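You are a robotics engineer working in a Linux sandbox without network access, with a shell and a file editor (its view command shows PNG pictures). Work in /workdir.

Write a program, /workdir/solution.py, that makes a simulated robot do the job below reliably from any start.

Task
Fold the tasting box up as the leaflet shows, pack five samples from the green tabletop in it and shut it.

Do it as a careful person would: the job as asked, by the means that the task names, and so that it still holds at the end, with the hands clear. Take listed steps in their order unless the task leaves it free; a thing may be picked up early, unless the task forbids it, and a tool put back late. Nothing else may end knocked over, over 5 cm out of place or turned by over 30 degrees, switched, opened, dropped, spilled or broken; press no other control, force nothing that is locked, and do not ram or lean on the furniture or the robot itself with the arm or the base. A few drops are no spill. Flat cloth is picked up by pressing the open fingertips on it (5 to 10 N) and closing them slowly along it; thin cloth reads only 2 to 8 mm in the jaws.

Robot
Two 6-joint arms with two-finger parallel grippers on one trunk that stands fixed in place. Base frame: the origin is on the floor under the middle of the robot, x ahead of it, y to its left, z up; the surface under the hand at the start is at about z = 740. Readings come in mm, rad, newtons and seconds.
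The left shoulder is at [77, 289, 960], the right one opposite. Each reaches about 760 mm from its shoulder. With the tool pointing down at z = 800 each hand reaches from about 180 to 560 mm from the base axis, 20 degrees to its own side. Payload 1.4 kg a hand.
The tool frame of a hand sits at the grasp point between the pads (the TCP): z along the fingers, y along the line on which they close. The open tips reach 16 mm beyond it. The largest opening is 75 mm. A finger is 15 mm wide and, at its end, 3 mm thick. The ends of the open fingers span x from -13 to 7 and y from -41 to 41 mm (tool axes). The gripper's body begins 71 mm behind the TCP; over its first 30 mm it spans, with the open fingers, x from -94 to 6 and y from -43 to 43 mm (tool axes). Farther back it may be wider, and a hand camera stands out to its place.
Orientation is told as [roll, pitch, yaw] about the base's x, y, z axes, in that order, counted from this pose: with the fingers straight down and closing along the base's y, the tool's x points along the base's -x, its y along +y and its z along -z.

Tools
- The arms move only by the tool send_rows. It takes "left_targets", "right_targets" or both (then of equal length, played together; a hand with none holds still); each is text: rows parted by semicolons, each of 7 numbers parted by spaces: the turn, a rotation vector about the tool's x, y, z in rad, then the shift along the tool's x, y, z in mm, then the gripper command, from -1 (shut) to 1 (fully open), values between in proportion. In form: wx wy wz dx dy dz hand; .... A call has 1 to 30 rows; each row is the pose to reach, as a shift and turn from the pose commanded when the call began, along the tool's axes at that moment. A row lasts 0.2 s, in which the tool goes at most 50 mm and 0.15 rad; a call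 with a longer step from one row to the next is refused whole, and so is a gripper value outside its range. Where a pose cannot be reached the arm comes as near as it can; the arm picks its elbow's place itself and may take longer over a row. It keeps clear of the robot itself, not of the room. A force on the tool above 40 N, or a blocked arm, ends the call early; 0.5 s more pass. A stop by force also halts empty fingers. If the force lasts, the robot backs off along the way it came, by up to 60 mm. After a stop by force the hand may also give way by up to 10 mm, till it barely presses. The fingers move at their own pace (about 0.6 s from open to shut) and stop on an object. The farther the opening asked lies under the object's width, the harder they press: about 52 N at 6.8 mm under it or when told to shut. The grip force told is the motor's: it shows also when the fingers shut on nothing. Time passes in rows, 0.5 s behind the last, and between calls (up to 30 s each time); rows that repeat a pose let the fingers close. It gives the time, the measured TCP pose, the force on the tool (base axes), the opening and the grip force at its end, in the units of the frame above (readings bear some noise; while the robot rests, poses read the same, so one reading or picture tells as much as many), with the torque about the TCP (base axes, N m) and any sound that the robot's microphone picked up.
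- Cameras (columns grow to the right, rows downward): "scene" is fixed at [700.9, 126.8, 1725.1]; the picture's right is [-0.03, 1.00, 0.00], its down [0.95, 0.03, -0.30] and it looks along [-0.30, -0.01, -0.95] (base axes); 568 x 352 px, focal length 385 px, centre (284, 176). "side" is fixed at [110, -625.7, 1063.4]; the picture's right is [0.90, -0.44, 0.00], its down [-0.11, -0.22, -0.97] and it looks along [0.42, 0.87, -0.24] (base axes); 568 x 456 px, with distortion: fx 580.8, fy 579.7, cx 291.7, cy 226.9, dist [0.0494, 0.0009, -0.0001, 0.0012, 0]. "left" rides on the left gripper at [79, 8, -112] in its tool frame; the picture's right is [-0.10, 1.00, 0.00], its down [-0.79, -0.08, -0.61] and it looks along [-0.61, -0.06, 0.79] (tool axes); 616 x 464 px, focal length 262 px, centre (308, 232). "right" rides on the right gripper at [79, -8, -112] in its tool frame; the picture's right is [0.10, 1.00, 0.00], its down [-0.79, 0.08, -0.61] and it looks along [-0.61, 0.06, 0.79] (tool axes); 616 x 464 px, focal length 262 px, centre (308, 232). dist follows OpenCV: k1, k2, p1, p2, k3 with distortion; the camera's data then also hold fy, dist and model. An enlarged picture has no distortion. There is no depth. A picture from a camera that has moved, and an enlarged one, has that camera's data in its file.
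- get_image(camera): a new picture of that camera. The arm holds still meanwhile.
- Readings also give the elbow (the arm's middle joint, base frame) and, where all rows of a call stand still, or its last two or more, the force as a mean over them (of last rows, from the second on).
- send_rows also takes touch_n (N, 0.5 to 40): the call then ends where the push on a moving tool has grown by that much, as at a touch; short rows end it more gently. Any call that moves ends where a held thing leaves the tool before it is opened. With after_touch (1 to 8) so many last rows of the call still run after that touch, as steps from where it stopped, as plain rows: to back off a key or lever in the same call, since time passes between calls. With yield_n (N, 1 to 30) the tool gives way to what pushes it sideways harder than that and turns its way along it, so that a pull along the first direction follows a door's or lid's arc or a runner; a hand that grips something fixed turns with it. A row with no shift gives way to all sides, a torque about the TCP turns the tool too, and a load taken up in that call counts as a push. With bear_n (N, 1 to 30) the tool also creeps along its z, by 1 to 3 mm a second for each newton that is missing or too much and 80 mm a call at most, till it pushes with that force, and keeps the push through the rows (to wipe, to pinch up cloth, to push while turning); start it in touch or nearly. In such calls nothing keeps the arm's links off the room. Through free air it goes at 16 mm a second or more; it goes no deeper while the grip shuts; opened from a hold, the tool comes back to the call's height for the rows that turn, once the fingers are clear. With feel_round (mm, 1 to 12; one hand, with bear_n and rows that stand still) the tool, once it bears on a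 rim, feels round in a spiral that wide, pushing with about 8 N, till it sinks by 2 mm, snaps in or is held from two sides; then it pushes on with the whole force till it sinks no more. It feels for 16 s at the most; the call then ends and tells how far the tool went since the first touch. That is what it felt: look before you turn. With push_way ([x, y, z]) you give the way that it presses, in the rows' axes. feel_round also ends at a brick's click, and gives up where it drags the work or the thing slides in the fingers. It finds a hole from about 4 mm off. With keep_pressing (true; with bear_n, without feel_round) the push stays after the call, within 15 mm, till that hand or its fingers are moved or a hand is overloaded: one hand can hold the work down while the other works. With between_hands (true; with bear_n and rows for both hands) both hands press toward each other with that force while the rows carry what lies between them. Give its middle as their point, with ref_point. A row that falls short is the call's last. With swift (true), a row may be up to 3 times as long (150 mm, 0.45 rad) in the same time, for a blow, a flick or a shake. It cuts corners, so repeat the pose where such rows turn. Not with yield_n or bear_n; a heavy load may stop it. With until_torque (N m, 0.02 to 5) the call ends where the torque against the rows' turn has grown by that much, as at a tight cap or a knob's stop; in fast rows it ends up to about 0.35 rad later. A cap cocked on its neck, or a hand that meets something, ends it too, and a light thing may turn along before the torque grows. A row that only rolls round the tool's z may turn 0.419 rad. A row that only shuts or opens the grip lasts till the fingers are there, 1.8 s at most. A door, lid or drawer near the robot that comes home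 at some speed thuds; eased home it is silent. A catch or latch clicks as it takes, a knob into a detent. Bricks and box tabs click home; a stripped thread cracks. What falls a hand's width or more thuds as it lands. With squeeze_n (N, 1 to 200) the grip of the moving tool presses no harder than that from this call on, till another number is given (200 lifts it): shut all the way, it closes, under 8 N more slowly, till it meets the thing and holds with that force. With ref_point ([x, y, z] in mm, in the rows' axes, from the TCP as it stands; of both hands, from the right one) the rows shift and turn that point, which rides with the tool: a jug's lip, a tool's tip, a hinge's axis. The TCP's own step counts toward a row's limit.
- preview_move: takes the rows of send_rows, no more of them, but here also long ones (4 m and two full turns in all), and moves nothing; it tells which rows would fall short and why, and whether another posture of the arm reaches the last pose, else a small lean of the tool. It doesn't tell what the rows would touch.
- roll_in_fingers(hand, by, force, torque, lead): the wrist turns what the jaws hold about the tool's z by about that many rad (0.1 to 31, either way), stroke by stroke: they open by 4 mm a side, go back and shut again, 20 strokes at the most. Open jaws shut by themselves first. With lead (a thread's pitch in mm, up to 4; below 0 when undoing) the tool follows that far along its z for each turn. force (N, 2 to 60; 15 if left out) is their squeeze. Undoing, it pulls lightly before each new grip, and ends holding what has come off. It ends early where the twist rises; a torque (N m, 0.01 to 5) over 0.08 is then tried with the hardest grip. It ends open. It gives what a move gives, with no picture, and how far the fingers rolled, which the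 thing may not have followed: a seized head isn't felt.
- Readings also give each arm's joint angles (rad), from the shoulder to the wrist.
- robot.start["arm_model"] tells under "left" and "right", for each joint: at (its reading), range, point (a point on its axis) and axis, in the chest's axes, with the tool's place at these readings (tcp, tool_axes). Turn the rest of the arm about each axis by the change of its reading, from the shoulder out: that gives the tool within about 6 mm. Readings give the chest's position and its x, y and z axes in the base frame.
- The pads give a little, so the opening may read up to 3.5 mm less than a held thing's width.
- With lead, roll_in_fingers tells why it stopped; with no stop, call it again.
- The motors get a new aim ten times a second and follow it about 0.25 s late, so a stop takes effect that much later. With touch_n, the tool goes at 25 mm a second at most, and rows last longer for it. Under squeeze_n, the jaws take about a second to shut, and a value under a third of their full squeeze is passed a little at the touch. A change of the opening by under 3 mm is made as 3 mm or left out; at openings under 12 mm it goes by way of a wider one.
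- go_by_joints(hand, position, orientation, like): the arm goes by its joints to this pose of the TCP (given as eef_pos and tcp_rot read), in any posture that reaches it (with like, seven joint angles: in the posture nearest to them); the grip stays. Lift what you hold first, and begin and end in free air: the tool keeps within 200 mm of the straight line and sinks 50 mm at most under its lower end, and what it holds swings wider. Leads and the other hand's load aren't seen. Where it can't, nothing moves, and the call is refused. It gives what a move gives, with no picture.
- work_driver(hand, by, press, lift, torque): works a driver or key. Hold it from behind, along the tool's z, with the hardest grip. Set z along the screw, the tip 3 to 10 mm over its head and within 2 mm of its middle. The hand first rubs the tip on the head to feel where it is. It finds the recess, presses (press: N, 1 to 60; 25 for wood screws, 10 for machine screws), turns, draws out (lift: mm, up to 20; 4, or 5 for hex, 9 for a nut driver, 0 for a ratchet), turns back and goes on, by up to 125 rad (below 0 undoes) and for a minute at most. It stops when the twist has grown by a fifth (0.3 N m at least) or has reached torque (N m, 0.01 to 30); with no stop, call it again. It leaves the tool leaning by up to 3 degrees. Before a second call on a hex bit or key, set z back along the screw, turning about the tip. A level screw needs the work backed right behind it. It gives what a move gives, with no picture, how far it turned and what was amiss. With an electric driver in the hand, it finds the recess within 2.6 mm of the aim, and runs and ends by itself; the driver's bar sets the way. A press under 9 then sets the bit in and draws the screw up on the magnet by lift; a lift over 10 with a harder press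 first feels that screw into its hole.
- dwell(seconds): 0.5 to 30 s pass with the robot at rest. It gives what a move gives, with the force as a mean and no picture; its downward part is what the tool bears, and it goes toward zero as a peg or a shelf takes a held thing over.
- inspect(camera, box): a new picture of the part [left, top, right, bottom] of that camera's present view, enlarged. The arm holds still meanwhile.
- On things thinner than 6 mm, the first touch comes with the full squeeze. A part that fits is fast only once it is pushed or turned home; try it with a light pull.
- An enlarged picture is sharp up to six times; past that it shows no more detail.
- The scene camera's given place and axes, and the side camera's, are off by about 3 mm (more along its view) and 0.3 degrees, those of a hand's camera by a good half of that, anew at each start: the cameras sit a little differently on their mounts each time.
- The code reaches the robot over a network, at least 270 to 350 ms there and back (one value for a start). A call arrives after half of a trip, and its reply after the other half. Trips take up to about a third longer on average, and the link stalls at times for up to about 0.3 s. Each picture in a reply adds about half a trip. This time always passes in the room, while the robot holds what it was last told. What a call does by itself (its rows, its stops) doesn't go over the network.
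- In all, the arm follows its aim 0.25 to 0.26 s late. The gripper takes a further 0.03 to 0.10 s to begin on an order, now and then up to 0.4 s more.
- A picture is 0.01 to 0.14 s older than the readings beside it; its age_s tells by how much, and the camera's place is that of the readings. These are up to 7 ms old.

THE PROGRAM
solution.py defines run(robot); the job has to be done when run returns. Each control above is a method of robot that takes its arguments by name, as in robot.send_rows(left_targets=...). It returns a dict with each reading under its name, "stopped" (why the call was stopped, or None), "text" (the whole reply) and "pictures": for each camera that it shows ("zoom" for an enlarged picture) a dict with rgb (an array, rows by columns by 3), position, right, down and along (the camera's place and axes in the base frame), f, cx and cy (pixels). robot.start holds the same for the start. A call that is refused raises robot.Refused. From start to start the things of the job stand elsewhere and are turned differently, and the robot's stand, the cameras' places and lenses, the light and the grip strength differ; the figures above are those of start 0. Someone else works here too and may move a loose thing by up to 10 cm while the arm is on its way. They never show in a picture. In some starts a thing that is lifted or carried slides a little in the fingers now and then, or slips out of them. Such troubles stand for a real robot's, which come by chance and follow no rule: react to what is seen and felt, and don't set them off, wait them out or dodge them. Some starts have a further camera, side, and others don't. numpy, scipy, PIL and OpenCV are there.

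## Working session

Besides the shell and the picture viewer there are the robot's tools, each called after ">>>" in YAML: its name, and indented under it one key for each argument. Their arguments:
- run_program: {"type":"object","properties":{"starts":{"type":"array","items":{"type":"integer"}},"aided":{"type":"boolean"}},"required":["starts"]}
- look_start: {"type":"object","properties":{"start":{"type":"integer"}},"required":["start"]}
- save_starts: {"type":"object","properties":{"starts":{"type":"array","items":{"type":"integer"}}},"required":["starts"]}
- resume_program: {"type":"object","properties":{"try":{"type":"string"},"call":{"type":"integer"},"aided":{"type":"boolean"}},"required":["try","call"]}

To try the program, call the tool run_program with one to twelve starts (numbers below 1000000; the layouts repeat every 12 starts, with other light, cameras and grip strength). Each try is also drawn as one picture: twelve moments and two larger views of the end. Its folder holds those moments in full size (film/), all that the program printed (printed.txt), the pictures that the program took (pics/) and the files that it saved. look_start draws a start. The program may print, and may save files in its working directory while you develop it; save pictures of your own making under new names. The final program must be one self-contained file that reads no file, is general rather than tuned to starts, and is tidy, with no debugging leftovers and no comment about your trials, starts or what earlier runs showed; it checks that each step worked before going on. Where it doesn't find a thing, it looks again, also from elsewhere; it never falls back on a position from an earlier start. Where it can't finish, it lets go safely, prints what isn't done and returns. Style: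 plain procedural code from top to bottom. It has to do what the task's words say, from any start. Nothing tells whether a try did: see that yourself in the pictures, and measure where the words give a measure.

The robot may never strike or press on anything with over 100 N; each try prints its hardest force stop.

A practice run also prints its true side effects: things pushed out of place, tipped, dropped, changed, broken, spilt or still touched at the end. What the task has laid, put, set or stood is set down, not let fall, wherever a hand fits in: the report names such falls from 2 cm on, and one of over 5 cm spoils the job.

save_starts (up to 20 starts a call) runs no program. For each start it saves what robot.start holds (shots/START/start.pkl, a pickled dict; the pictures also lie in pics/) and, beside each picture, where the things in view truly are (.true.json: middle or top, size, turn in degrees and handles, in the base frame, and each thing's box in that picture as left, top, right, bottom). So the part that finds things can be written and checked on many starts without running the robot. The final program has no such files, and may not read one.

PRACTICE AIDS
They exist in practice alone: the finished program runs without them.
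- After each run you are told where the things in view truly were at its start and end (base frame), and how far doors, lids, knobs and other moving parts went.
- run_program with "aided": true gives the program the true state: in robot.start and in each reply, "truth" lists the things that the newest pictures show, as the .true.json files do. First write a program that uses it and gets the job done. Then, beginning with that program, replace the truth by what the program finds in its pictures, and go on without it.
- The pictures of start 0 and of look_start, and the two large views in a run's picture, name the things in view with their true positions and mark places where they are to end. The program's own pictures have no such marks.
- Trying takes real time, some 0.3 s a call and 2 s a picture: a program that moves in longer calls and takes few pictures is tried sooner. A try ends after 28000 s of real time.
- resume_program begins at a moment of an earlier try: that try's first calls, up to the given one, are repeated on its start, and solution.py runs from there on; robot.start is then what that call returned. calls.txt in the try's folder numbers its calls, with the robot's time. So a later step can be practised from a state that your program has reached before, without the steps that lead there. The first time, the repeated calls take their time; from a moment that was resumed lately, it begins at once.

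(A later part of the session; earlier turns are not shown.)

>>> resume_program:
  try: "030_start0"
  call: 105
  aided: true

```text
start 0: the program ran to its end; ended at 310 s after 10 calls; force stops 0; side effects: tasting box left side is still touched; picture: runs/031_start0/film.png
truly, at the start (base frame, mm): tasting box middle [419.0, 137.0, 741.0], turned 5.0 degrees; sample middle [547.0, -97.0, 751.0], turned -93.0 degrees; tasting box inside top [418.0, 139.0, 743.0], turned 5.0 degrees; sample middle [363.0, -113.0, 751.0], turned -84.0 degrees; sample middle [502.0, -109.0, 751.0], turned -87.0 degrees; sample middle [447.0, -107.0, 751.0], turned -86.0 degrees; sample middle [621.0, -152.0, 751.0], turned -75.0 degrees; tasting box left side middle [297.0, 127.0, 741.0], turned to -0.0 degrees (shut 90.0, open 0.0); tasting box left front ear middle [306.0, 24.0, 741.0], turned to -0.0 degrees (shut 90.0, open 0.0); tasting box left back ear middle [288.0, 228.0, 741.0], turned to 0.0 degrees (shut 90.0, open 0.0); tasting box front wall middle [427.0, 35.0, 741.0], turned to -0.0 degrees (shut 90.0, open 0.0); tasting box wall top middle [430.0, 6.0, 741.0], turned to 0.0 degrees (shut 90.0, open 0.0); tasting box back wall middle [410.0, 239.0, 741.0], turned to 0.0 degrees (shut 90.0, open 0.0); tasting box inner wall middle [432.0, -22.0, 741.0], turned to 0.0 degrees (shut 90.0, open 0.0); tasting box left lid wing middle [291.0, 329.0, 741.0], turned to 0.0 degrees (shut 90.0, open 0.0); tasting box right side middle [540.0, 147.0, 741.0], turned to -0.0 degrees (shut 90.0, open 0.0)
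truly, at the end (base frame, mm): tasting box middle [404.0, 154.0, 741.0], turned 3.0 degrees; sample middle [547.0, -97.0, 751.0], turned -93.0 degrees; tasting box inside top [404.0, 156.0, 743.0], turned 3.0 degrees; sample middle [363.0, -113.0, 751.0], turned -84.0 degrees; sample middle [502.0, -109.0, 751.0], turned -87.0 degrees; sample middle [447.0, -107.0, 751.0], turned -86.0 degrees; sample middle [621.0, -152.0, 751.0], turned -75.0 degrees; tasting box left back ear middle [332.0, 229.0, 767.0], turned to 79.2 degrees (shut 90.0, open 0.0); tasting box left side middle [308.0, 150.0, 767.0], turned to 89.8 degrees (shut 90.0, open 0.0); tasting box inner wall middle [409.0, 67.0, 804.0], turned to 34.1 degrees (shut 90.0, open 0.0); tasting box wall top middle [410.0, 47.0, 785.0], turned to 54.3 degrees (shut 90.0, open 0.0); tasting box back wall middle [399.0, 257.0, 742.0], turned to 0.3 degrees (shut 90.0, open 0.0); tasting box left front ear middle [341.0, 76.0, 767.0], turned to 87.1 degrees (shut 90.0, open 0.0); tasting box front wall middle [409.0, 62.0, 761.0], turned to 50.9 degrees (shut 90.0, open 0.0); tasting box right front ear middle [482.0, 79.0, 772.0], turned to 78.2 degrees (shut 90.0, open 0.0); tasting box left lid wing middle [283.0, 351.0, 742.0], turned to 0.1 degrees (shut 90.0, open 0.0)
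truly, parts that move: tasting box left side turns from 90 (shut) to 0 (open) degrees: -0 at the start, -0 to 91.1 on the way, 89.8 at the end; tasting box left front ear turns from 90 (shut) to 0 (open) degrees: -0 at the start, -0 to 90.2 on the way, 87.1 at the end; tasting box left back ear turns from 90 (shut) to 0 (open) degrees: 0 at the start, 0 to 79.3 on the way, 79.2 at the end; tasting box front wall turns from 90 (shut) to 0 (open) degrees: -0 at the start, -0.1 to 90.6 on the way, 50.9 at the end; tasting box wall top turns from 90 (shut) to 0 (open) degrees: 0 at the start, 0 to 97.6 on the way, 54.3 at the end; tasting box back wall turns from 90 (shut) to 0 (open) degrees: 0 at the start, 0 to 0.5 on the way, 0.3 at the end; tasting box inner wall turns from 90 (shut) to 0 (open) degrees: 0 at the start, 0 to 68.9 on the way, 34.1 at the end; tasting box left lid wing turns from 90 (shut) to 0 (open) degrees: 0 at the start, 0 to 0.1 on the way, 0.1 at the end
restored at 296.1 296.1
-42,52: r[ 38 -43  50] err[ 3 -1 -2] F[8 8 6] w50 | top=92 nbe=79 inner=13 front=88 ffe=100 ns=90 fs=92 nfe=90 ([405.0, 156.0, 741.0], 4.0, 0)
-42,45: r[ 37 -43  49] err[ 2 -1  4] F[-7 -8  9] w44 | top=93 nbe=79 inner=12 front=87 ns=90 ffe=99 fs=92 nfe=89 ([405.0, 156.0, 741.0], 4.0, 0)
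-45,30: r[ 38 -44  48] err[ 3  1 18] F[ -7 -10  12] w35 | top=94 inner=13 nbe=79 front=87 ns=90 ffe=98 fs=92 nfe=89 ([405.0, 156.0, 741.0], 4.0, 0)
-51,18: r[ 38 -48  46] err[ 3  3 28] F[ 3  3 18] w30 | top=91 nbe=79 inner=21 front=87 ffe=97 ns=90 fs=92 nfe=89 ([405.0, 156.0, 741.0], 4.0, 0)
-58,12: r[ 40 -55  35] err[ 5  3 23] F[3 4 8] w22 | top=98 nbe=79 inner=49 front=90 ffe=90 ns=90 fs=90 nfe=90 ([405.0, 156.0, 741.0], 4.0, 0)
shut N=49: r[ 41 -68  36] err[ 6  5 24] F[5 8 6] w15 | top=92 nbe=79 inner=69 front=90 ffe=90 ns=90 fs=89 nfe=90 ([405.0, 156.0, 741.0], 4.0, 0)
off: r[  32 -154  118] err[-3 -4 -2] F[7 6 1] w30 | nbe=79 ns=90 inner=34 top=54 nfe=87 front=51 ffe=78 ([404.0, 154.0, 741.0], 3.0, 0)
```

```bash
cd /workdir && ls && ls runs | tail -5 && ls runs/031_start0 runs/031_start0/pics && cat dev/move2.py
```

```text
__pycache__
b.sh
dev
pics
runs
shots
solution.py
start0
027_start0
028_start0
029_start0
030_start0
031_start0
runs/031_start0:
calls.txt
film
film.png
log.pkl
pics
printed.txt
solution.py

runs/031_start0/pics:
147_zoom.json
147_zoom.png
151_zoom.json
151_zoom.png
155_zoom.json
155_zoom.png
import pickle, time, copy, glob
from types import SimpleNamespace
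S = SimpleNamespace()
MASS = [0, 1.47, 0.98, 0.47, 0.4, 0.7]
STIFF = np.array([80, 80, 80, 10, 10, 10.0])
RUB = np.array([4, 22, 17, 9, 9, 9]) / 1000
CAL0 = {'left': [-3.88, -7.77, 14.9, -17.98, -16.78, 17.66, -0.38, 0.28, -17.57, 0, -2.89, -1.21, 0, 1.32, 1.22, 5.15, 20.84, 0, -3.15, -1.87, -1.41, -1.08, -0.6, -0.89, 1.53, -22.85, 1.64, 5.52, 3.17, 4.91],
        'right': [4.76, 3.15, 2.9, -3.28, 19.32, -25.6, -0.22, -1.18, -25.57, 0.87, -1.37, -0.7, 0, 0.63, 0.3, 12.1, 14.05, 0, -3.23, -1.1, 0.05, -0.46, -1.51, -1.72, 0.13, -16.57, 3.93, 1.92, 5.16, 4.58]}
TIP = np.array([-3.0, 0, 16])

def delta(x):
    return pose(Rot.from_rotvec(x[:3]).as_matrix(), x[3:6])

def grav(h, q):
    T, P, A, L = fk(h, q, True)
    coms = [P[0], (P[1] + P[2]) / 2, (P[2] + P[3]) / 2, (P[3] + P[4]) / 2, P[4] + 10 * T[:3, 2], P[4] + 80 * T[:3, 2]]
    return np.array([sum(np.cross(coms[k] - P[j], [0, 0, -9.81 * MASS[k] / 1000]) @ A[j] for k in range(j, 6)) for j in range(6)])

def true_fk(h, q, s=0):
    x = np.array(CAL0[h])
    T = fk(h, q + (x[:6] + x[12:18] * grav(h, q) + x[18:24] * s) / 1000)
    return pose(p=[400, 100, 740]) @ delta(np.r_[x[24:27] / 1000, x[27:30]]) @ pose(p=[-400, -100, -740]) @ T @ delta([0, 0, x[8] / 1000, 0, 0, 0])

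def joints_for(h, T):
    R = T
    for _ in range(2):
        q, m = ik(h, R)
        R = R @ inv(true_fk(h, q)) @ T
    return ik(h, R)

def q_now(h):
    return ik(h, read_pose(S.last, h))[0]

def here(h):
    q = q_now(h)
    return true_fk(h, q, np.tanh((ik(h, S.cmd[h])[0] - q) / 0.005))

def blend(A, B, f, at=np.zeros(3)):
    R = A[:3, :3] @ Rot.from_rotvec(Rot.from_matrix(A[:3, :3].T @ B[:3, :3]).as_rotvec() * f).as_matrix()
    return pose(R, (1 - f) * apply(A, at) + f * apply(B, at) - R @ at)

def gap(A, B):
    return np.linalg.norm(A[:3, 3] - B[:3, 3]), Rot.from_matrix(A[:3, :3].T @ B[:3, :3]).magnitude()

def steps(A, B, mm, rad):
    d, a = gap(A, B)
    return int(max(1, np.ceil(d / mm), np.ceil(a / rad)))

def begin(robot):
    S.robot, S.last, S.log = robot, robot.start, []
    S.cmd = {h: read_pose(robot.start, h) for h in SIGN}
    S.grip = {h: 1.0 for h in SIGN}
    S.aim = {h: here(h) for h in SIGN}
    S.slip = {h: np.zeros(6) for h in SIGN}
    S.push = {h: np.zeros(6) for h in SIGN}
    S.rows = {h: [] for h in SIGN}
    S.bias = {h: np.zeros(6) for h in SIGN}

def wrench(T, *pairs):
    """forces (base axes) at tool points -> force and torque (N mm) about the TCP"""
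    return sum((np.r_[F, np.cross(T[:3, :3] @ np.array(p, float), F)] for F, p in pairs), np.zeros(6))

def glide(h, T=None, mm=30, rad=0.12, push=None, width=None, rows=1, at=TIP):
    A, F0 = S.aim[h], S.push[h]
    T = A if T is None else T
    F1 = np.zeros(6) if push is None else wrench(T, (push, at)) if len(push) == 3 else np.array(push, float)
    if width is not None:
        S.grip[h] = float(np.clip(width / 37.5 - 1, -1, 1))
    n = max(rows, steps(A, T, mm, rad))
    prev = joints_for(h, A)[0]
    for k in range(1, n + 1):
        q, m = joints_for(h, blend(A, T, k / n, np.array(at, float)))
        assert m > 0, (h, q, m)
        S.slip[h] = np.clip(S.slip[h] + (q - prev) / 0.004, -1, 1)
        prev = q
        c = q + S.bias[h] + RUB * S.slip[h] + jacobian(h, q).T @ (F0 + (F1 - F0) * k / n) / 1000 / STIFF
        last, C = S.rows[h][-1][0] if S.rows[h] else S.cmd[h], fk(h, c)
        j = steps(last, C, 48, 0.145)
        S.rows[h] += [(blend(last, C, (i + 1) / j), S.grip[h]) for i in range(j)]
    S.aim[h], S.push[h] = T, F1

def wait(h, n, width=None):
    if width is not None:
        S.grip[h] = float(np.clip(width / 37.5 - 1, -1, 1))
    S.rows[h] += [(S.rows[h][-1][0] if S.rows[h] else S.cmd[h], S.grip[h])] * n

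def play(**kw):
    while any(S.rows.values()):
        hands = [h for h in SIGN if S.rows[h]]
        n = min(30, max(len(S.rows[h]) for h in hands))
        args = {}
        for h in hands:
            part = (S.rows[h][:n] + [S.rows[h][-1]] * n)[:n]
            S.rows[h] = S.rows[h][n:]
            D = [(inv(S.cmd[h]) @ T, g) for T, g in part]
            args[h + '_targets'] = ';'.join('%.5f %.5f %.5f %.3f %.3f %.3f %.3f' % (*Rot.from_matrix(T[:3, :3]).as_rotvec(), *T[:3, 3], g) for T, g in D)
            S.cmd[h] = part[-1][0]
        S.last = S.robot.send_rows(**args, **kw)
        extra = [k for k in S.last if k not in S.robot.start and 'mean' not in k and 'allow' not in k and 'so far' not in k and 'stopped' not in k and k != 'truth']
        if extra: print({k: S.last[k] for k in extra})
        if S.last['stopped'] or any('out of reach' in k for k in extra):
            print('STOP', S.last['stopped'])
            for h in hands:
                S.cmd[h] = read_pose(S.last, h)
                S.aim[h], S.push[h], S.slip[h], S.rows[h] = here(h), np.zeros(6), np.zeros(6), []
        note('rows')
    return not S.last['stopped']

def settle(h, tol=1.0, tries=3, at=TIP, verbose=False):
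    wait(h, 2); play()
    for _ in range(tries):
        miss = apply(here(h), at) - apply(S.aim[h], at)
        q = q_now(h)
        d = joints_for(h, S.aim[h])[0] - q
        if verbose: print('   settle', np.round(miss, 1), 'd', np.round(d * 1000), 'slip', np.round(S.slip[h], 1), 'e', np.round((ik(h, S.cmd[h])[0] - q) * 1000), 'bias', np.round(S.bias[h] * 1000))
        if np.linalg.norm(miss) < tol: break
        S.bias[h] += np.where(np.abs(S.slip[h]) > 0.9, d, 0) * np.where(d * S.slip[h] > 0, 1, 0.5)
        S.slip[h] = np.where(np.abs(d) > 0.0015, np.sign(d), S.slip[h])
        glide(h); wait(h, 2); play()

def note(kind, **kw):
    S.log.append(dict(kind=kind, state=copy.deepcopy({k: v for k, v in vars(S).items() if k not in ('robot', 'log', 'last')}), cmd={h: S.cmd[h].copy() for h in SIGN}, r={k: v for k, v in S.last.items() if k not in ('pictures',)}, **kw))

def save():
    pickle.dump(S.log, open('log.pkl', 'wb'))

def restore(robot, run):
    L = pickle.load(open(glob.glob('/workdir/runs/%s*/log.pkl' % run)[0], 'rb'))
    S.log = [e for e in L if e['r']['t'] <= robot.start['t'] + 0.11]
    for e in S.log: e.pop('pic', None)
    if S.log:
        print('restored at', S.log[-1]['r']['t'], robot.start['t'])
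        vars(S).update(copy.deepcopy(S.log[-1]['state']))
        S.rows = {h: [] for h in SIGN}

def tool(p, yaw=0, lean=(0, 0), at=TIP):
    """In the box's frame: the tool point `at` on p, turned by yaw, the top leaning by (u, v) degrees."""
    a = np.radians(np.array(lean, float))
    R = Rot.from_rotvec([-a[1], a[0], 0]).as_matrix() @ rot([0, 0, 1], np.radians(yaw)) @ DOWN
    return S.box @ pose(R, p) @ pose(p=-np.array(at, float))

def way(F):
    return S.box[:3, :3] @ np.array(F, float)

def truth():
    return {x['name'][12:].replace('left', 'near').replace('right', 'far').replace(' wall', '').replace('wall ', '').replace('lid wing', 'wing'): x['now'] for x in S.last.get('truth') or [] if 'now' in x}

def true_box():
    for x in S.last.get('truth') or []:
        if x['name'] == 'tasting box':
            return x['centre'], x['yaw'], x['tilt']

def sync_box():
    c, yaw, _ = true_box()
    S.box = pose(rot([0, 0, 1], np.radians(yaw)), [c[0], c[1], 740])

def show(tag='', hands=('left',), at=TIP):
    s = '%s:' % tag
    for h in hands:
        s += ' %s%s err%s F%s w%.0f' % (h[0], np.round(apply(inv(S.box) @ here(h), at)).astype(int), np.round(S.box[:3, :3].T @ (apply(here(h), at) - apply(S.aim[h], at))).astype(int), np.round(S.last[h + '_wrist_force']).astype(int), S.last[h + '_gripper_width'])
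    print(s, '|', ' '.join('%s=%.0f' % (''.join(w[0] for w in k.split()) if ' ' in k else k, v) for k, v in truth().items() if abs(v) > 1.5), true_box())

def snap(cam, tag=''):
    r = S.robot.get_image(camera=cam)
    note('pic', hand=cam, pic=r['pictures'][cam], tag=tag)
    return r['pictures'][cam]

def zoom(cam, X, size):
    p = pickle.load(open('/workdir/shots/0/start.pkl', 'rb'))['pictures'][cam]
    d = apply(S.box, X) - p['position']; z = d @ p['along']
    u, v, r = p['cx'] + p['f'] * (d @ p['right']) / z, p['cy'] + p['f'] * (d @ p['down']) / z, p['f'] * size / z / 2
    H, W = p['rgb'].shape[:2]
    r2 = r * H / W
    u, v = np.clip(u, r, W - r), np.clip(v, r2, H - r2)
    return S.robot.inspect(camera=cam, box=[int(u - r), int(v - r2), int(u + r), int(v + r2)])['pictures']['zoom']

def jump(h, T):
    C = fk(h, joints_for(h, T)[0])
    S.last = S.robot.go_by_joints(hand=h, position=C[:3, 3].tolist(), orientation=Rot.from_matrix(C[:3, :3] @ DOWN).as_euler('xyz').tolist())
    S.cmd[h], S.aim[h], S.push[h], S.slip[h] = C, T, np.zeros(6), np.zeros(6)
    print('jump', S.last['stopped'], np.round(read_pose(S.last, h)[:3, 3] - C[:3, 3], 1), S.last['t'])
    note('rows')
```

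```bash
cd /workdir && cat dev/kin.py dev/fold1.py dev/exp_c.py && sed -n '/^def run/,$p' runs/030_start0/solution.py
```

```text
import numpy as np
from scipy.spatial.transform import Rotation as Rot

SIGN = {'left': 1.0, 'right': -1.0}
DOWN = np.diag([-1.0, 1.0, -1.0])
Q_LO = np.array([-2.583, -1.536, 0.035, -1.536, 0.035, -2.059])
Q_HI = np.array([3.019, 2.059, 3.054, 1.536, 3.107, 2.059])
Q_REF = np.array([0, 0, np.pi / 2, 0, np.pi / 2, 0])
SHOULDER_Z = 960.0


def pose(R=None, p=(0, 0, 0)):
    T = np.eye(4)
    if R is not None:
        T[:3, :3] = R
    T[:3, 3] = p
    return T


def inv(T):
    return pose(T[:3, :3].T, -T[:3, :3].T @ T[:3, 3])


def rot(axis, angle):
    x, y, z = np.asarray(axis, float) / np.linalg.norm(axis)
    K = np.array([[0, -z, y], [z, 0, -x], [-y, x, 0]])
    return np.eye(3) + np.sin(angle) * K + (1 - np.cos(angle)) * K @ K


def turn_about(point, axis, angle):
    R = rot(axis, angle)
    point = np.asarray(point, float)
    return pose(R, point - R @ point)


def apply(T, pts):
    return np.asarray(pts, float) @ T[:3, :3].T + T[:3, 3]


def arm_axes(hand):
    s = SIGN[hand]
    y, z = 300 * s, SHOULDER_Z
    points = np.array([[60, y, z], [80, y, z], [80, y, z + 264], [325, y, z + 324], [399, y, z + 324], [399, y, z + 324]])
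    axes = np.array([[0, 0, -s], [0, 1, 0], [0, 1, 0], [0, 1, 0], [0, 0, s], [-s, 0, 0]])
    tool = pose(np.array([[0, 0, 1], [0, 1, 0], [-1, 0, 0]]), [565.3, y, z + 280])
    return points, axes, tool


def fk(hand, q, full=False):
    points, axes, tool = arm_axes(hand)
    T = np.eye(4)
    P, A, L = [], [], []
    for p, a, d in zip(points, axes, np.asarray(q) - Q_REF):
        P.append(apply(T, p))
        A.append(T[:3, :3] @ a)
        T = T @ turn_about(p, a, d)
        L.append(T)
    return (T @ tool, np.array(P), np.array(A), L) if full else T @ tool


def jacobian(hand, q):
    T, P, A, _ = fk(hand, q, True)
    return np.vstack([np.cross(A, T[:3, 3] - P).T, A.T])


def ik(hand, T):
    """Elbow-up joint angles for a tool pose, and how far (rad or mm/100) they stay inside the arm's limits."""
    s = SIGN[hand]
    X, Z = T[:3, 0], T[:3, 2]
    W = T[:3, 3] - 166.3 * Z - 44 * X - [60, 300 * s, SHOULDER_Z]
    az = np.arctan2(W[1], W[0])
    B = rot([0, 0, 1], -az)
    z = B @ Z
    side = np.arcsin(np.clip(z[1], -1, 1))
    pitch = np.arctan2(-z[2], z[0])
    if pitch < -np.pi / 2:
        pitch += 2 * np.pi
    x = rot([0, 0, 1], -side) @ rot([0, 1, 0], -pitch) @ B @ X
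    roll = np.arctan2(x[1], -x[2])
    r = np.hypot(W[0], W[1]) - 20 - 74 * np.cos(pitch)
    h = W[2] + 74 * np.sin(pitch)
    a, b, d = 264.0, np.hypot(245, 60), np.hypot(r, h)
    bend = np.arccos(np.clip((d * d - a * a - b * b) / (2 * a * b), -1, 1))
    q2 = np.arctan2(r, h) - np.arctan2(b * np.sin(bend), a + b * np.cos(bend))
    q3 = bend + np.arctan2(60, 245)
    q = np.array([-s * az, q2, q3, pitch - q2 - q3 + np.pi / 2, np.pi / 2 + s * side, -s * roll])
    return q, min((q - Q_LO).min(), (Q_HI - q).min(), (a + b - d) / 100)


def read_pose(r, hand):
    return pose(Rot.from_euler('xyz', r[hand + '_tcp_rot']).as_matrix() @ DOWN, r[hand + '_eef_pos'])


def read_joints(r, hand):
    return np.delete(np.array(r[hand + '_joint angles'], float), 2)
L, R = 'left', 'right'
def spot(C, x, z, t=0, psi=0, flip=1, w=0):
    """Tool with its jaws across the crease C (x outward, z up): inner tip on (x, z), leaning inward by t and along the crease by psi."""
    Rm = rot([0, 1, 0], -np.radians(t)) @ rot([1, 0, 0], -np.radians(psi)) @ rot([0, 0, 1], -flip * np.pi / 2) @ DOWN
    return C @ pose(Rm, [x, 0, z]) @ pose(p=-inner(w, flip))

def inner(w, flip):
    return np.array([-3, -flip * w / 2, 16.0])

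def crease(u, v, deg):
    return S.box @ pose(rot([0, 0, 1], np.radians(deg)), [u, v, 0])

def width(h):
    return S.last[h + '_gripper_width']

def rep(h, C, flip, tag):
    w = width(h); T = inv(C) @ here(h); i = apply(T, inner(w, flip))
    print('%s t=%.0f N=%.0f w=%.1f in=%.0f,%.0f,%.0f |' % (tag, -np.degrees(np.arctan2(-T[0, 2], -T[2, 2])), S.last[h + '_grasp_force'], w, *i), ' '.join('%s=%.0f' % (''.join(w[0] for w in k.split()) if ' ' in k else k, v) for k, v in truth().items() if abs(v) > 1.5), true_box())

def bite(h, C, flip, length, leans, press=22, squeeze=14):
    w = min(75, length + 16); x = length + 8 - w
    I = inner(w, flip); O = inner(w, -flip)
    glide(h, spot(C, x, 12, -2, 0, flip, w), 10, width=w); wait(h, 3)
    T = spot(C, x, 3, -2, 0, flip, w); glide(h, T, 3); glide(h, push=wrench(T, ([0, 0, -4], I), ([0, 0, -3], O))); wait(h, 1); play(); rep(h, C, flip, 'down')
    w -= 8
    T = spot(C, x, 0, -2, 0, flip, w); glide(h, T, 3, push=wrench(T, ([0, 0, -18], inner(w, flip)), ([0, 0, -5], inner(w, -flip))), width=0); wait(h, 6); play(squeeze_n=squeeze)
    rep(h, C, flip, 'squeeze')
    for t in leans:
        w = width(h); k = np.radians(max(0, t - 20) * 0.7); P = np.interp(t, [20, 50], [press, 10])
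        glide(h, spot(C, min(0, length - 3 - w), 0, t, 0, flip, w), 10, 0.05, push=C[:3, :3] @ [P * np.sin(k), 0, -P * np.cos(k)], at=inner(w, flip)); ok = play(); rep(h, C, flip, 't%d' % t)
        if not ok or S.last[h + '_grasp_force'] < 2: break
    w = width(h)
    glide(h, spot(C, -3, 0, 12, 0, flip, w), 3, 0.1, push=[0, 0, -6], at=inner(w, flip)); glide(h, spot(C, -3, 6, 8, 0, flip, w), rows=2, at=inner(w, flip))
    glide(h, spot(C, -12, 10, 4, 0, flip, 70), rows=3, width=70); play(); rep(h, C, flip, 'open')

def clamp(h, C, flip, lean, psi):
    glide(h, spot(C, -8, 12, 0, 0, flip, 66), 8, width=66); wait(h, 3)
    glide(h, spot(C, -8, 3, 0, 0, flip, 66), 3); glide(h, push=[0, 0, -5], at=inner(66, flip)); wait(h, 1)
    glide(h, spot(C, -1, 1, 0, 0, flip, 45), 3, push=[0, 0, -12], at=inner(45, flip), width=0); wait(h, 6); play(squeeze_n=20); rep(h, C, flip, 'squeeze')
    glide(h, spot(C, -1, 4, 0, 0, flip, 3), rows=2); wait(h, 2, 20); glide(h, spot(C, -1, 8, 0, psi, flip, 3)); wait(h, 3, 0); play(squeeze_n=200); rep(h, C, flip, 'pinch')
    K = turn_about(apply(C, [0, 0, 1.5]), C[:3, 1], -1.0); T0 = S.aim[h]
    about = lambda t: turn_about(apply(C, [0, 0, 1.5]), C[:3, 1], -np.radians(t)) @ T0
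    for t in np.linspace(0, lean, 5)[1:]: glide(h, about(t), rad=0.09, push=[0, 0, -4])
    wait(h, 5); play(); rep(h, C, flip, 'lean')
    for t in np.linspace(lean, -5, 5)[1:]: glide(h, about(t), rad=0.12, push=[0, 0, -2])
    wait(h, 2); wait(h, 3, 40); glide(h, pose(p=[0, 0, 65]) @ S.aim[h], 20); play(); rep(h, C, flip, 'left')

def hold(u, v, yaw, lean, force=12):
    glide(R, tool([u, v, 70], yaw, lean), 45, width=0); glide(R, tool([u, v, 12], yaw, lean), 20); glide(R, tool([u, v, 3], yaw, lean), 5); glide(R, push=[0, 0, -force], rows=3)

def ear(h, s, e, outward, angle, b0=0, lean=(0, 0)):
    """s: -1 near, 1 far; e: -1 front, 1 back"""
    r, z = (30, 22) if outward else (44, 27)
    yaw = 90 * e * (1 if outward else -1)
    T0 = tool([s * 96.5, e * (73.3 + r), z], yaw, lean, at=(0, 0, 16))
    about = lambda b: turn_about(apply(S.box, [s * 96.5, e * 73.3, 0]), [0, 0, 1], s * e * np.radians(b)) @ T0
    out = pose(p=way([s * (7 + b0 * 0.4), 0, 0]))
    glide(h, out @ pose(p=[0, 0, 55]) @ about(b0), 45, 0.14, width=56); wait(h, 1); glide(h, out @ about(b0), 15); glide(h, about(b0), rows=3, width=0); wait(h, 3); play(squeeze_n=200); show('pinched N=%.0f' % S.last[h + '_grasp_force'])
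    for b in np.linspace(b0, angle, 11)[1:]: glide(h, about(b), rad=0.14)
    wait(h, 5); play(); show('turned')
    if s > 0 and e < 0: zoom('side', [60, -60, 40], 300)
    for b in np.linspace(angle, 85, 5)[1:]: glide(h, about(b), rad=0.14)
    wait(h, 1); wait(h, 3, 30); glide(h, pose(p=[0, 0, 55]) @ S.aim[h], 20); play(); show('left')

def lead(w): return np.array([-3, w / 2, 16.0])
def trail(w): return np.array([-3, -w / 2, 16.0])

def carry(h, s, target, yaw=-90, lift=4):
    T = tool([s * 96.5, 0, 16], yaw)
    glide(h, pose(p=way([s * 6, 0, 60])) @ T, 45, 0.14, width=50); wait(h, 1); glide(h, pose(p=way([s * 6, 0, 0])) @ T, 15); glide(h, T, rows=3, width=0); wait(h, 3); play(squeeze_n=200); show('pinched', (h,))
    B = pose(rot([0, 0, 1], np.radians(target[2])), [target[0], target[1], 740])
    T1 = B @ inv(S.box) @ T
    glide(h, pose(p=[0, 0, lift]) @ T, 4); glide(h, pose(p=[0, 0, lift]) @ T1, 15); glide(h, T1, 4); wait(h, 2); wait(h, 3, 40)
    glide(h, pose(p=[0, 0, 60]) @ T1, 20); play(); sync_box(); show('carried', (h,))

def bite2(h, C, flip, L, rest, leans, press=22, gap=7, dmax=30):
    r = np.radians(rest); xe = L * np.cos(r) + 1.5 * np.sin(r); d = min(dmax, 75 - xe - gap); w = d + xe + gap
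    I = lambda w: inner(w, flip)
    glide(h, spot(C, -d, max(14, L * np.sin(r) + 12), -2, 0, flip, w), 15, width=w); glide(h, spot(C, -d, 12, -2, 0, flip, w), 10); wait(h, 2)
    T = spot(C, -d, 3, -2, 0, flip, w); glide(h, T, 3); glide(h, push=wrench(T, ([0, 0, -4], I(w)), ([0, 0, -3], inner(w, -flip)))); wait(h, 1); play(); rep(h, C, flip, 'down')
    w -= gap
    T = spot(C, -d, 0, -2, 0, flip, w); glide(h, T, 3, push=wrench(T, ([0, 0, -18], I(w)), ([0, 0, -5], inner(w, -flip))), width=0); wait(h, 6); play(squeeze_n=14); rep(h, C, flip, 'squeeze')
    x = apply(inv(C) @ here(h), I(width(h)))[0]
    for t in leans:
        w = width(h) - 2; k = np.radians(max(0, t - 20) * 0.7); P = np.interp(t, [20, 50], [press, 12])
        glide(h, spot(C, x, 0, t, 0, flip, w), 10, 0.05, push=C[:3, :3] @ [P * np.sin(k), 0, -P * np.cos(k)], at=I(w)); ok = play(); rep(h, C, flip, 't%d' % t)
        if not ok or S.last[h + '_grasp_force'] < 2 or width(h) < 30: break
    w = width(h)
    wait(h, 2, min(75, w + 14))
    glide(h, spot(C, x, 3, t, 0, flip, min(75, w + 14)), rows=2, at=I(w)); glide(h, spot(C, x, 8, 0, 0, flip, 75), 8, 0.12, width=75); play(); rep(h, C, flip, 'open')

def squash(h, C, flip, L, rest, w_end=20, t_end=25, press=20, verbose=True, dwell=0):
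    r = np.radians(rest); xe = L * np.cos(r) + 1.5 * np.sin(r); d = min(L + 4, 75 - xe)
    I = lambda w: inner(w, flip)
    glide(h, spot(C, -d + 9, L + 14, 0, 0, flip, 75), 20, width=75); wait(h, 1)
    glide(h, spot(C, -d + 9, 14, 0, 0, flip, 75), 10); glide(h, spot(C, -d - 2, 11, 0, 0, flip, 75), 4); wait(h, 1)
    glide(h, spot(C, -d - 2, 3, 0, 0, flip, 75), 3); glide(h, push=[0, 0, -press], at=I(75), rows=2); wait(h, 1); play(); rep(h, C, flip, 'placed')
    x = apply(inv(C) @ here(h), I(75))[0]
    for k, (t, w) in enumerate(zip([2, 4, 7, 11, 15, 19, 22, t_end, t_end, t_end, t_end], np.linspace(75, w_end, 12)[1:])):
        glide(h, spot(C, x, 1, t, 0, flip, w), 10, 0.1, push=[0, 0, -press], at=I(w), width=w)
        if verbose and k in (3, 7): play(squeeze_n=200); rep(h, C, flip, 't%.0f w%.0f' % (t, w))
    wait(h, 4); play(squeeze_n=200); rep(h, C, flip, 'shut')
    if dwell: S.robot.dwell(seconds=dwell)
    for t, w in zip(np.linspace(t_end, 0, 6)[1:], np.linspace(w_end, 75, 6)[1:]):
        glide(h, spot(C, x, 1, t, 0, flip, w), 15, 0.12, push=[0, 0, -press / 3], at=I(w), width=w)
    glide(h, spot(C, x, 8, 0, 0, flip, 75), rows=2); glide(h, spot(C, x + 6, 66, 0, 0, flip, 75), 20); play(); rep(h, C, flip, 'left')
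def lead(w): return np.array([-3, w / 2, 16.0])
def trail(w): return np.array([-3, -w / 2, 16.0])
def run(robot):
    begin(robot); restore(robot, '030'); sync_box()
    try:
        U = 35
        for v, z, ln, w, F in ((-42, 52, -5, 50, (-1, -7)), (-42, 45, -2, 44, (-1, -7)), (-45, 30, 0, 35, (0, -7)), (-51, 18, 0, 28, (0, -5)), (-58, 12, 0, 21, (0, -3))):
            glide(R, tool([U, v, z], 0, (-21, ln), lead(w)), 7, push=way([0, *F]), width=w, at=lead(w))
            wait(R, 1); play(); show('%d,%d' % (v, z), (R,), lead(w))
            if z in (45, 18): zoom('side', [0, -60, 40], 300)
        glide(R, tool([U, -73, 12], 0, (-21, 0)), 3, width=0); wait(R, 4); play(); show('shut N=%.0f' % S.last['right_grasp_force'], (R,))
        wait(R, 3, 30); glide(R, tool([U - 15, -73, 75], 0, (-21, 0)), 15); glide(R, tool([U, -150, 120], 0, (-21, -10)), 30); play(); show('off', (R,))
        zoom('side', [0, -60, 40], 300)
    finally:
        save()
def run(robot):
    begin(robot); restore(robot, '021'); sync_box()
    try:
        T = inv(S.box) @ tool([-96.5, 42, 14], -90, (0, 18))
        glide(L, pose(p=way([-6, 0, 60])) @ S.box @ T, 45, 0.14, width=50); wait(L, 1); glide(L, pose(p=way([-6, 0, 0])) @ S.box @ T, 15); glide(L, S.box @ T, rows=3, width=0); wait(L, 3); play(squeeze_n=200); show('pinched', (L,))
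        glide(L, pose(p=[0, 0, 8]) @ S.box @ T, 12)
        S.box = pose(p=[405, 150, 740])
        glide(L, pose(p=[0, 0, 8]) @ S.box @ T, 12); glide(L, pose(p=[24, 0, 100]) @ S.box @ T, 15); wait(L, 2)
        w = 75
        J = lambda v, z, u=35: tool([u, v, z], 0, (0, -45), trail(w))
        glide(R, J(-270, 70, 5), 30, width=w); glide(R, J(-255, 34, 5), 20); play(); show('lifted', (L, R))
        glide(R, J(-165, 32, 5), 12); wait(R, 1); play()
        glide(L, S.box @ T, rows=12); glide(R, J(-150, 32), rows=12); glide(L, push=[0, 0, -15], rows=2); play(); show('lowered', (L, R))
        for f in (45, 60, 75, 90):
            a = np.radians(f); n = np.array([0, np.sin(a), np.cos(a)]); d = np.array([0, -np.cos(a), np.sin(a)])
            p = np.array([0, -76.5, 1.5]) + 72 * d - 1.5 * n
            glide(R, J(p[1], p[2]), 8, push=way(3 * n), at=trail(w))
        wait(R, 2); play(); show('f%d' % f, (R,), trail(w))
        glide(R, J(-120, 62), 12); glide(R, J(-185, 55), 15); glide(R, J(-225, 75), 15); wait(R, 2); play(); sync_box(); show('off', (L,))
        U = 35
        glide(R, tool([U, -185, 62], 0, (-13, -32), lead(56)), 20, width=56); play(); show('ready', (L, R))
        for v, z, ln, w, F in ((-158, 56, -32, 56, (0, 0)), (-135, 68, -30, 56, (1, 1)), (-108, 80, -28, 56, (1.5, 0.5)), (-82, 86, -25, 56, (3, 0)), (-62, 84, -22, 56, (3, -2)), (-47, 74, -16, 56, (2, -5)),
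                            (-42, 60, -8, 56, (0, -7)), (-42, 45, 0, 44, (-1, -7)), (-45, 30, 0, 35, (0, -7)), (-51, 18, 0, 28, (0, -5)), (-58, 12, 0, 21, (0, -3))):
            glide(R, tool([U, v, z], 0, (-13, ln), lead(w)), 7, push=way([0, *F]), width=w, at=lead(w))
            if v > -100: wait(R, 1); play(); show('%d,%d' % (v, z), (R,), lead(w))
            if z in (60, 18): zoom('side', [0, -60, 40], 300)
        glide(R, tool([U, -73, 12], 0, (-13, 0)), 3, width=0); wait(R, 4); play(); show('shut N=%.0f' % S.last['right_grasp_force'], (R,))
        wait(R, 3, 30); glide(R, tool([U - 15, -73, 75], 0, (-13, 0)), 15); glide(R, tool([U, -150, 120], 0, (-13, -10)), 30); play(); show('off', (R,))
        zoom('side', [0, -60, 40], 300)
    finally:
        save()
```

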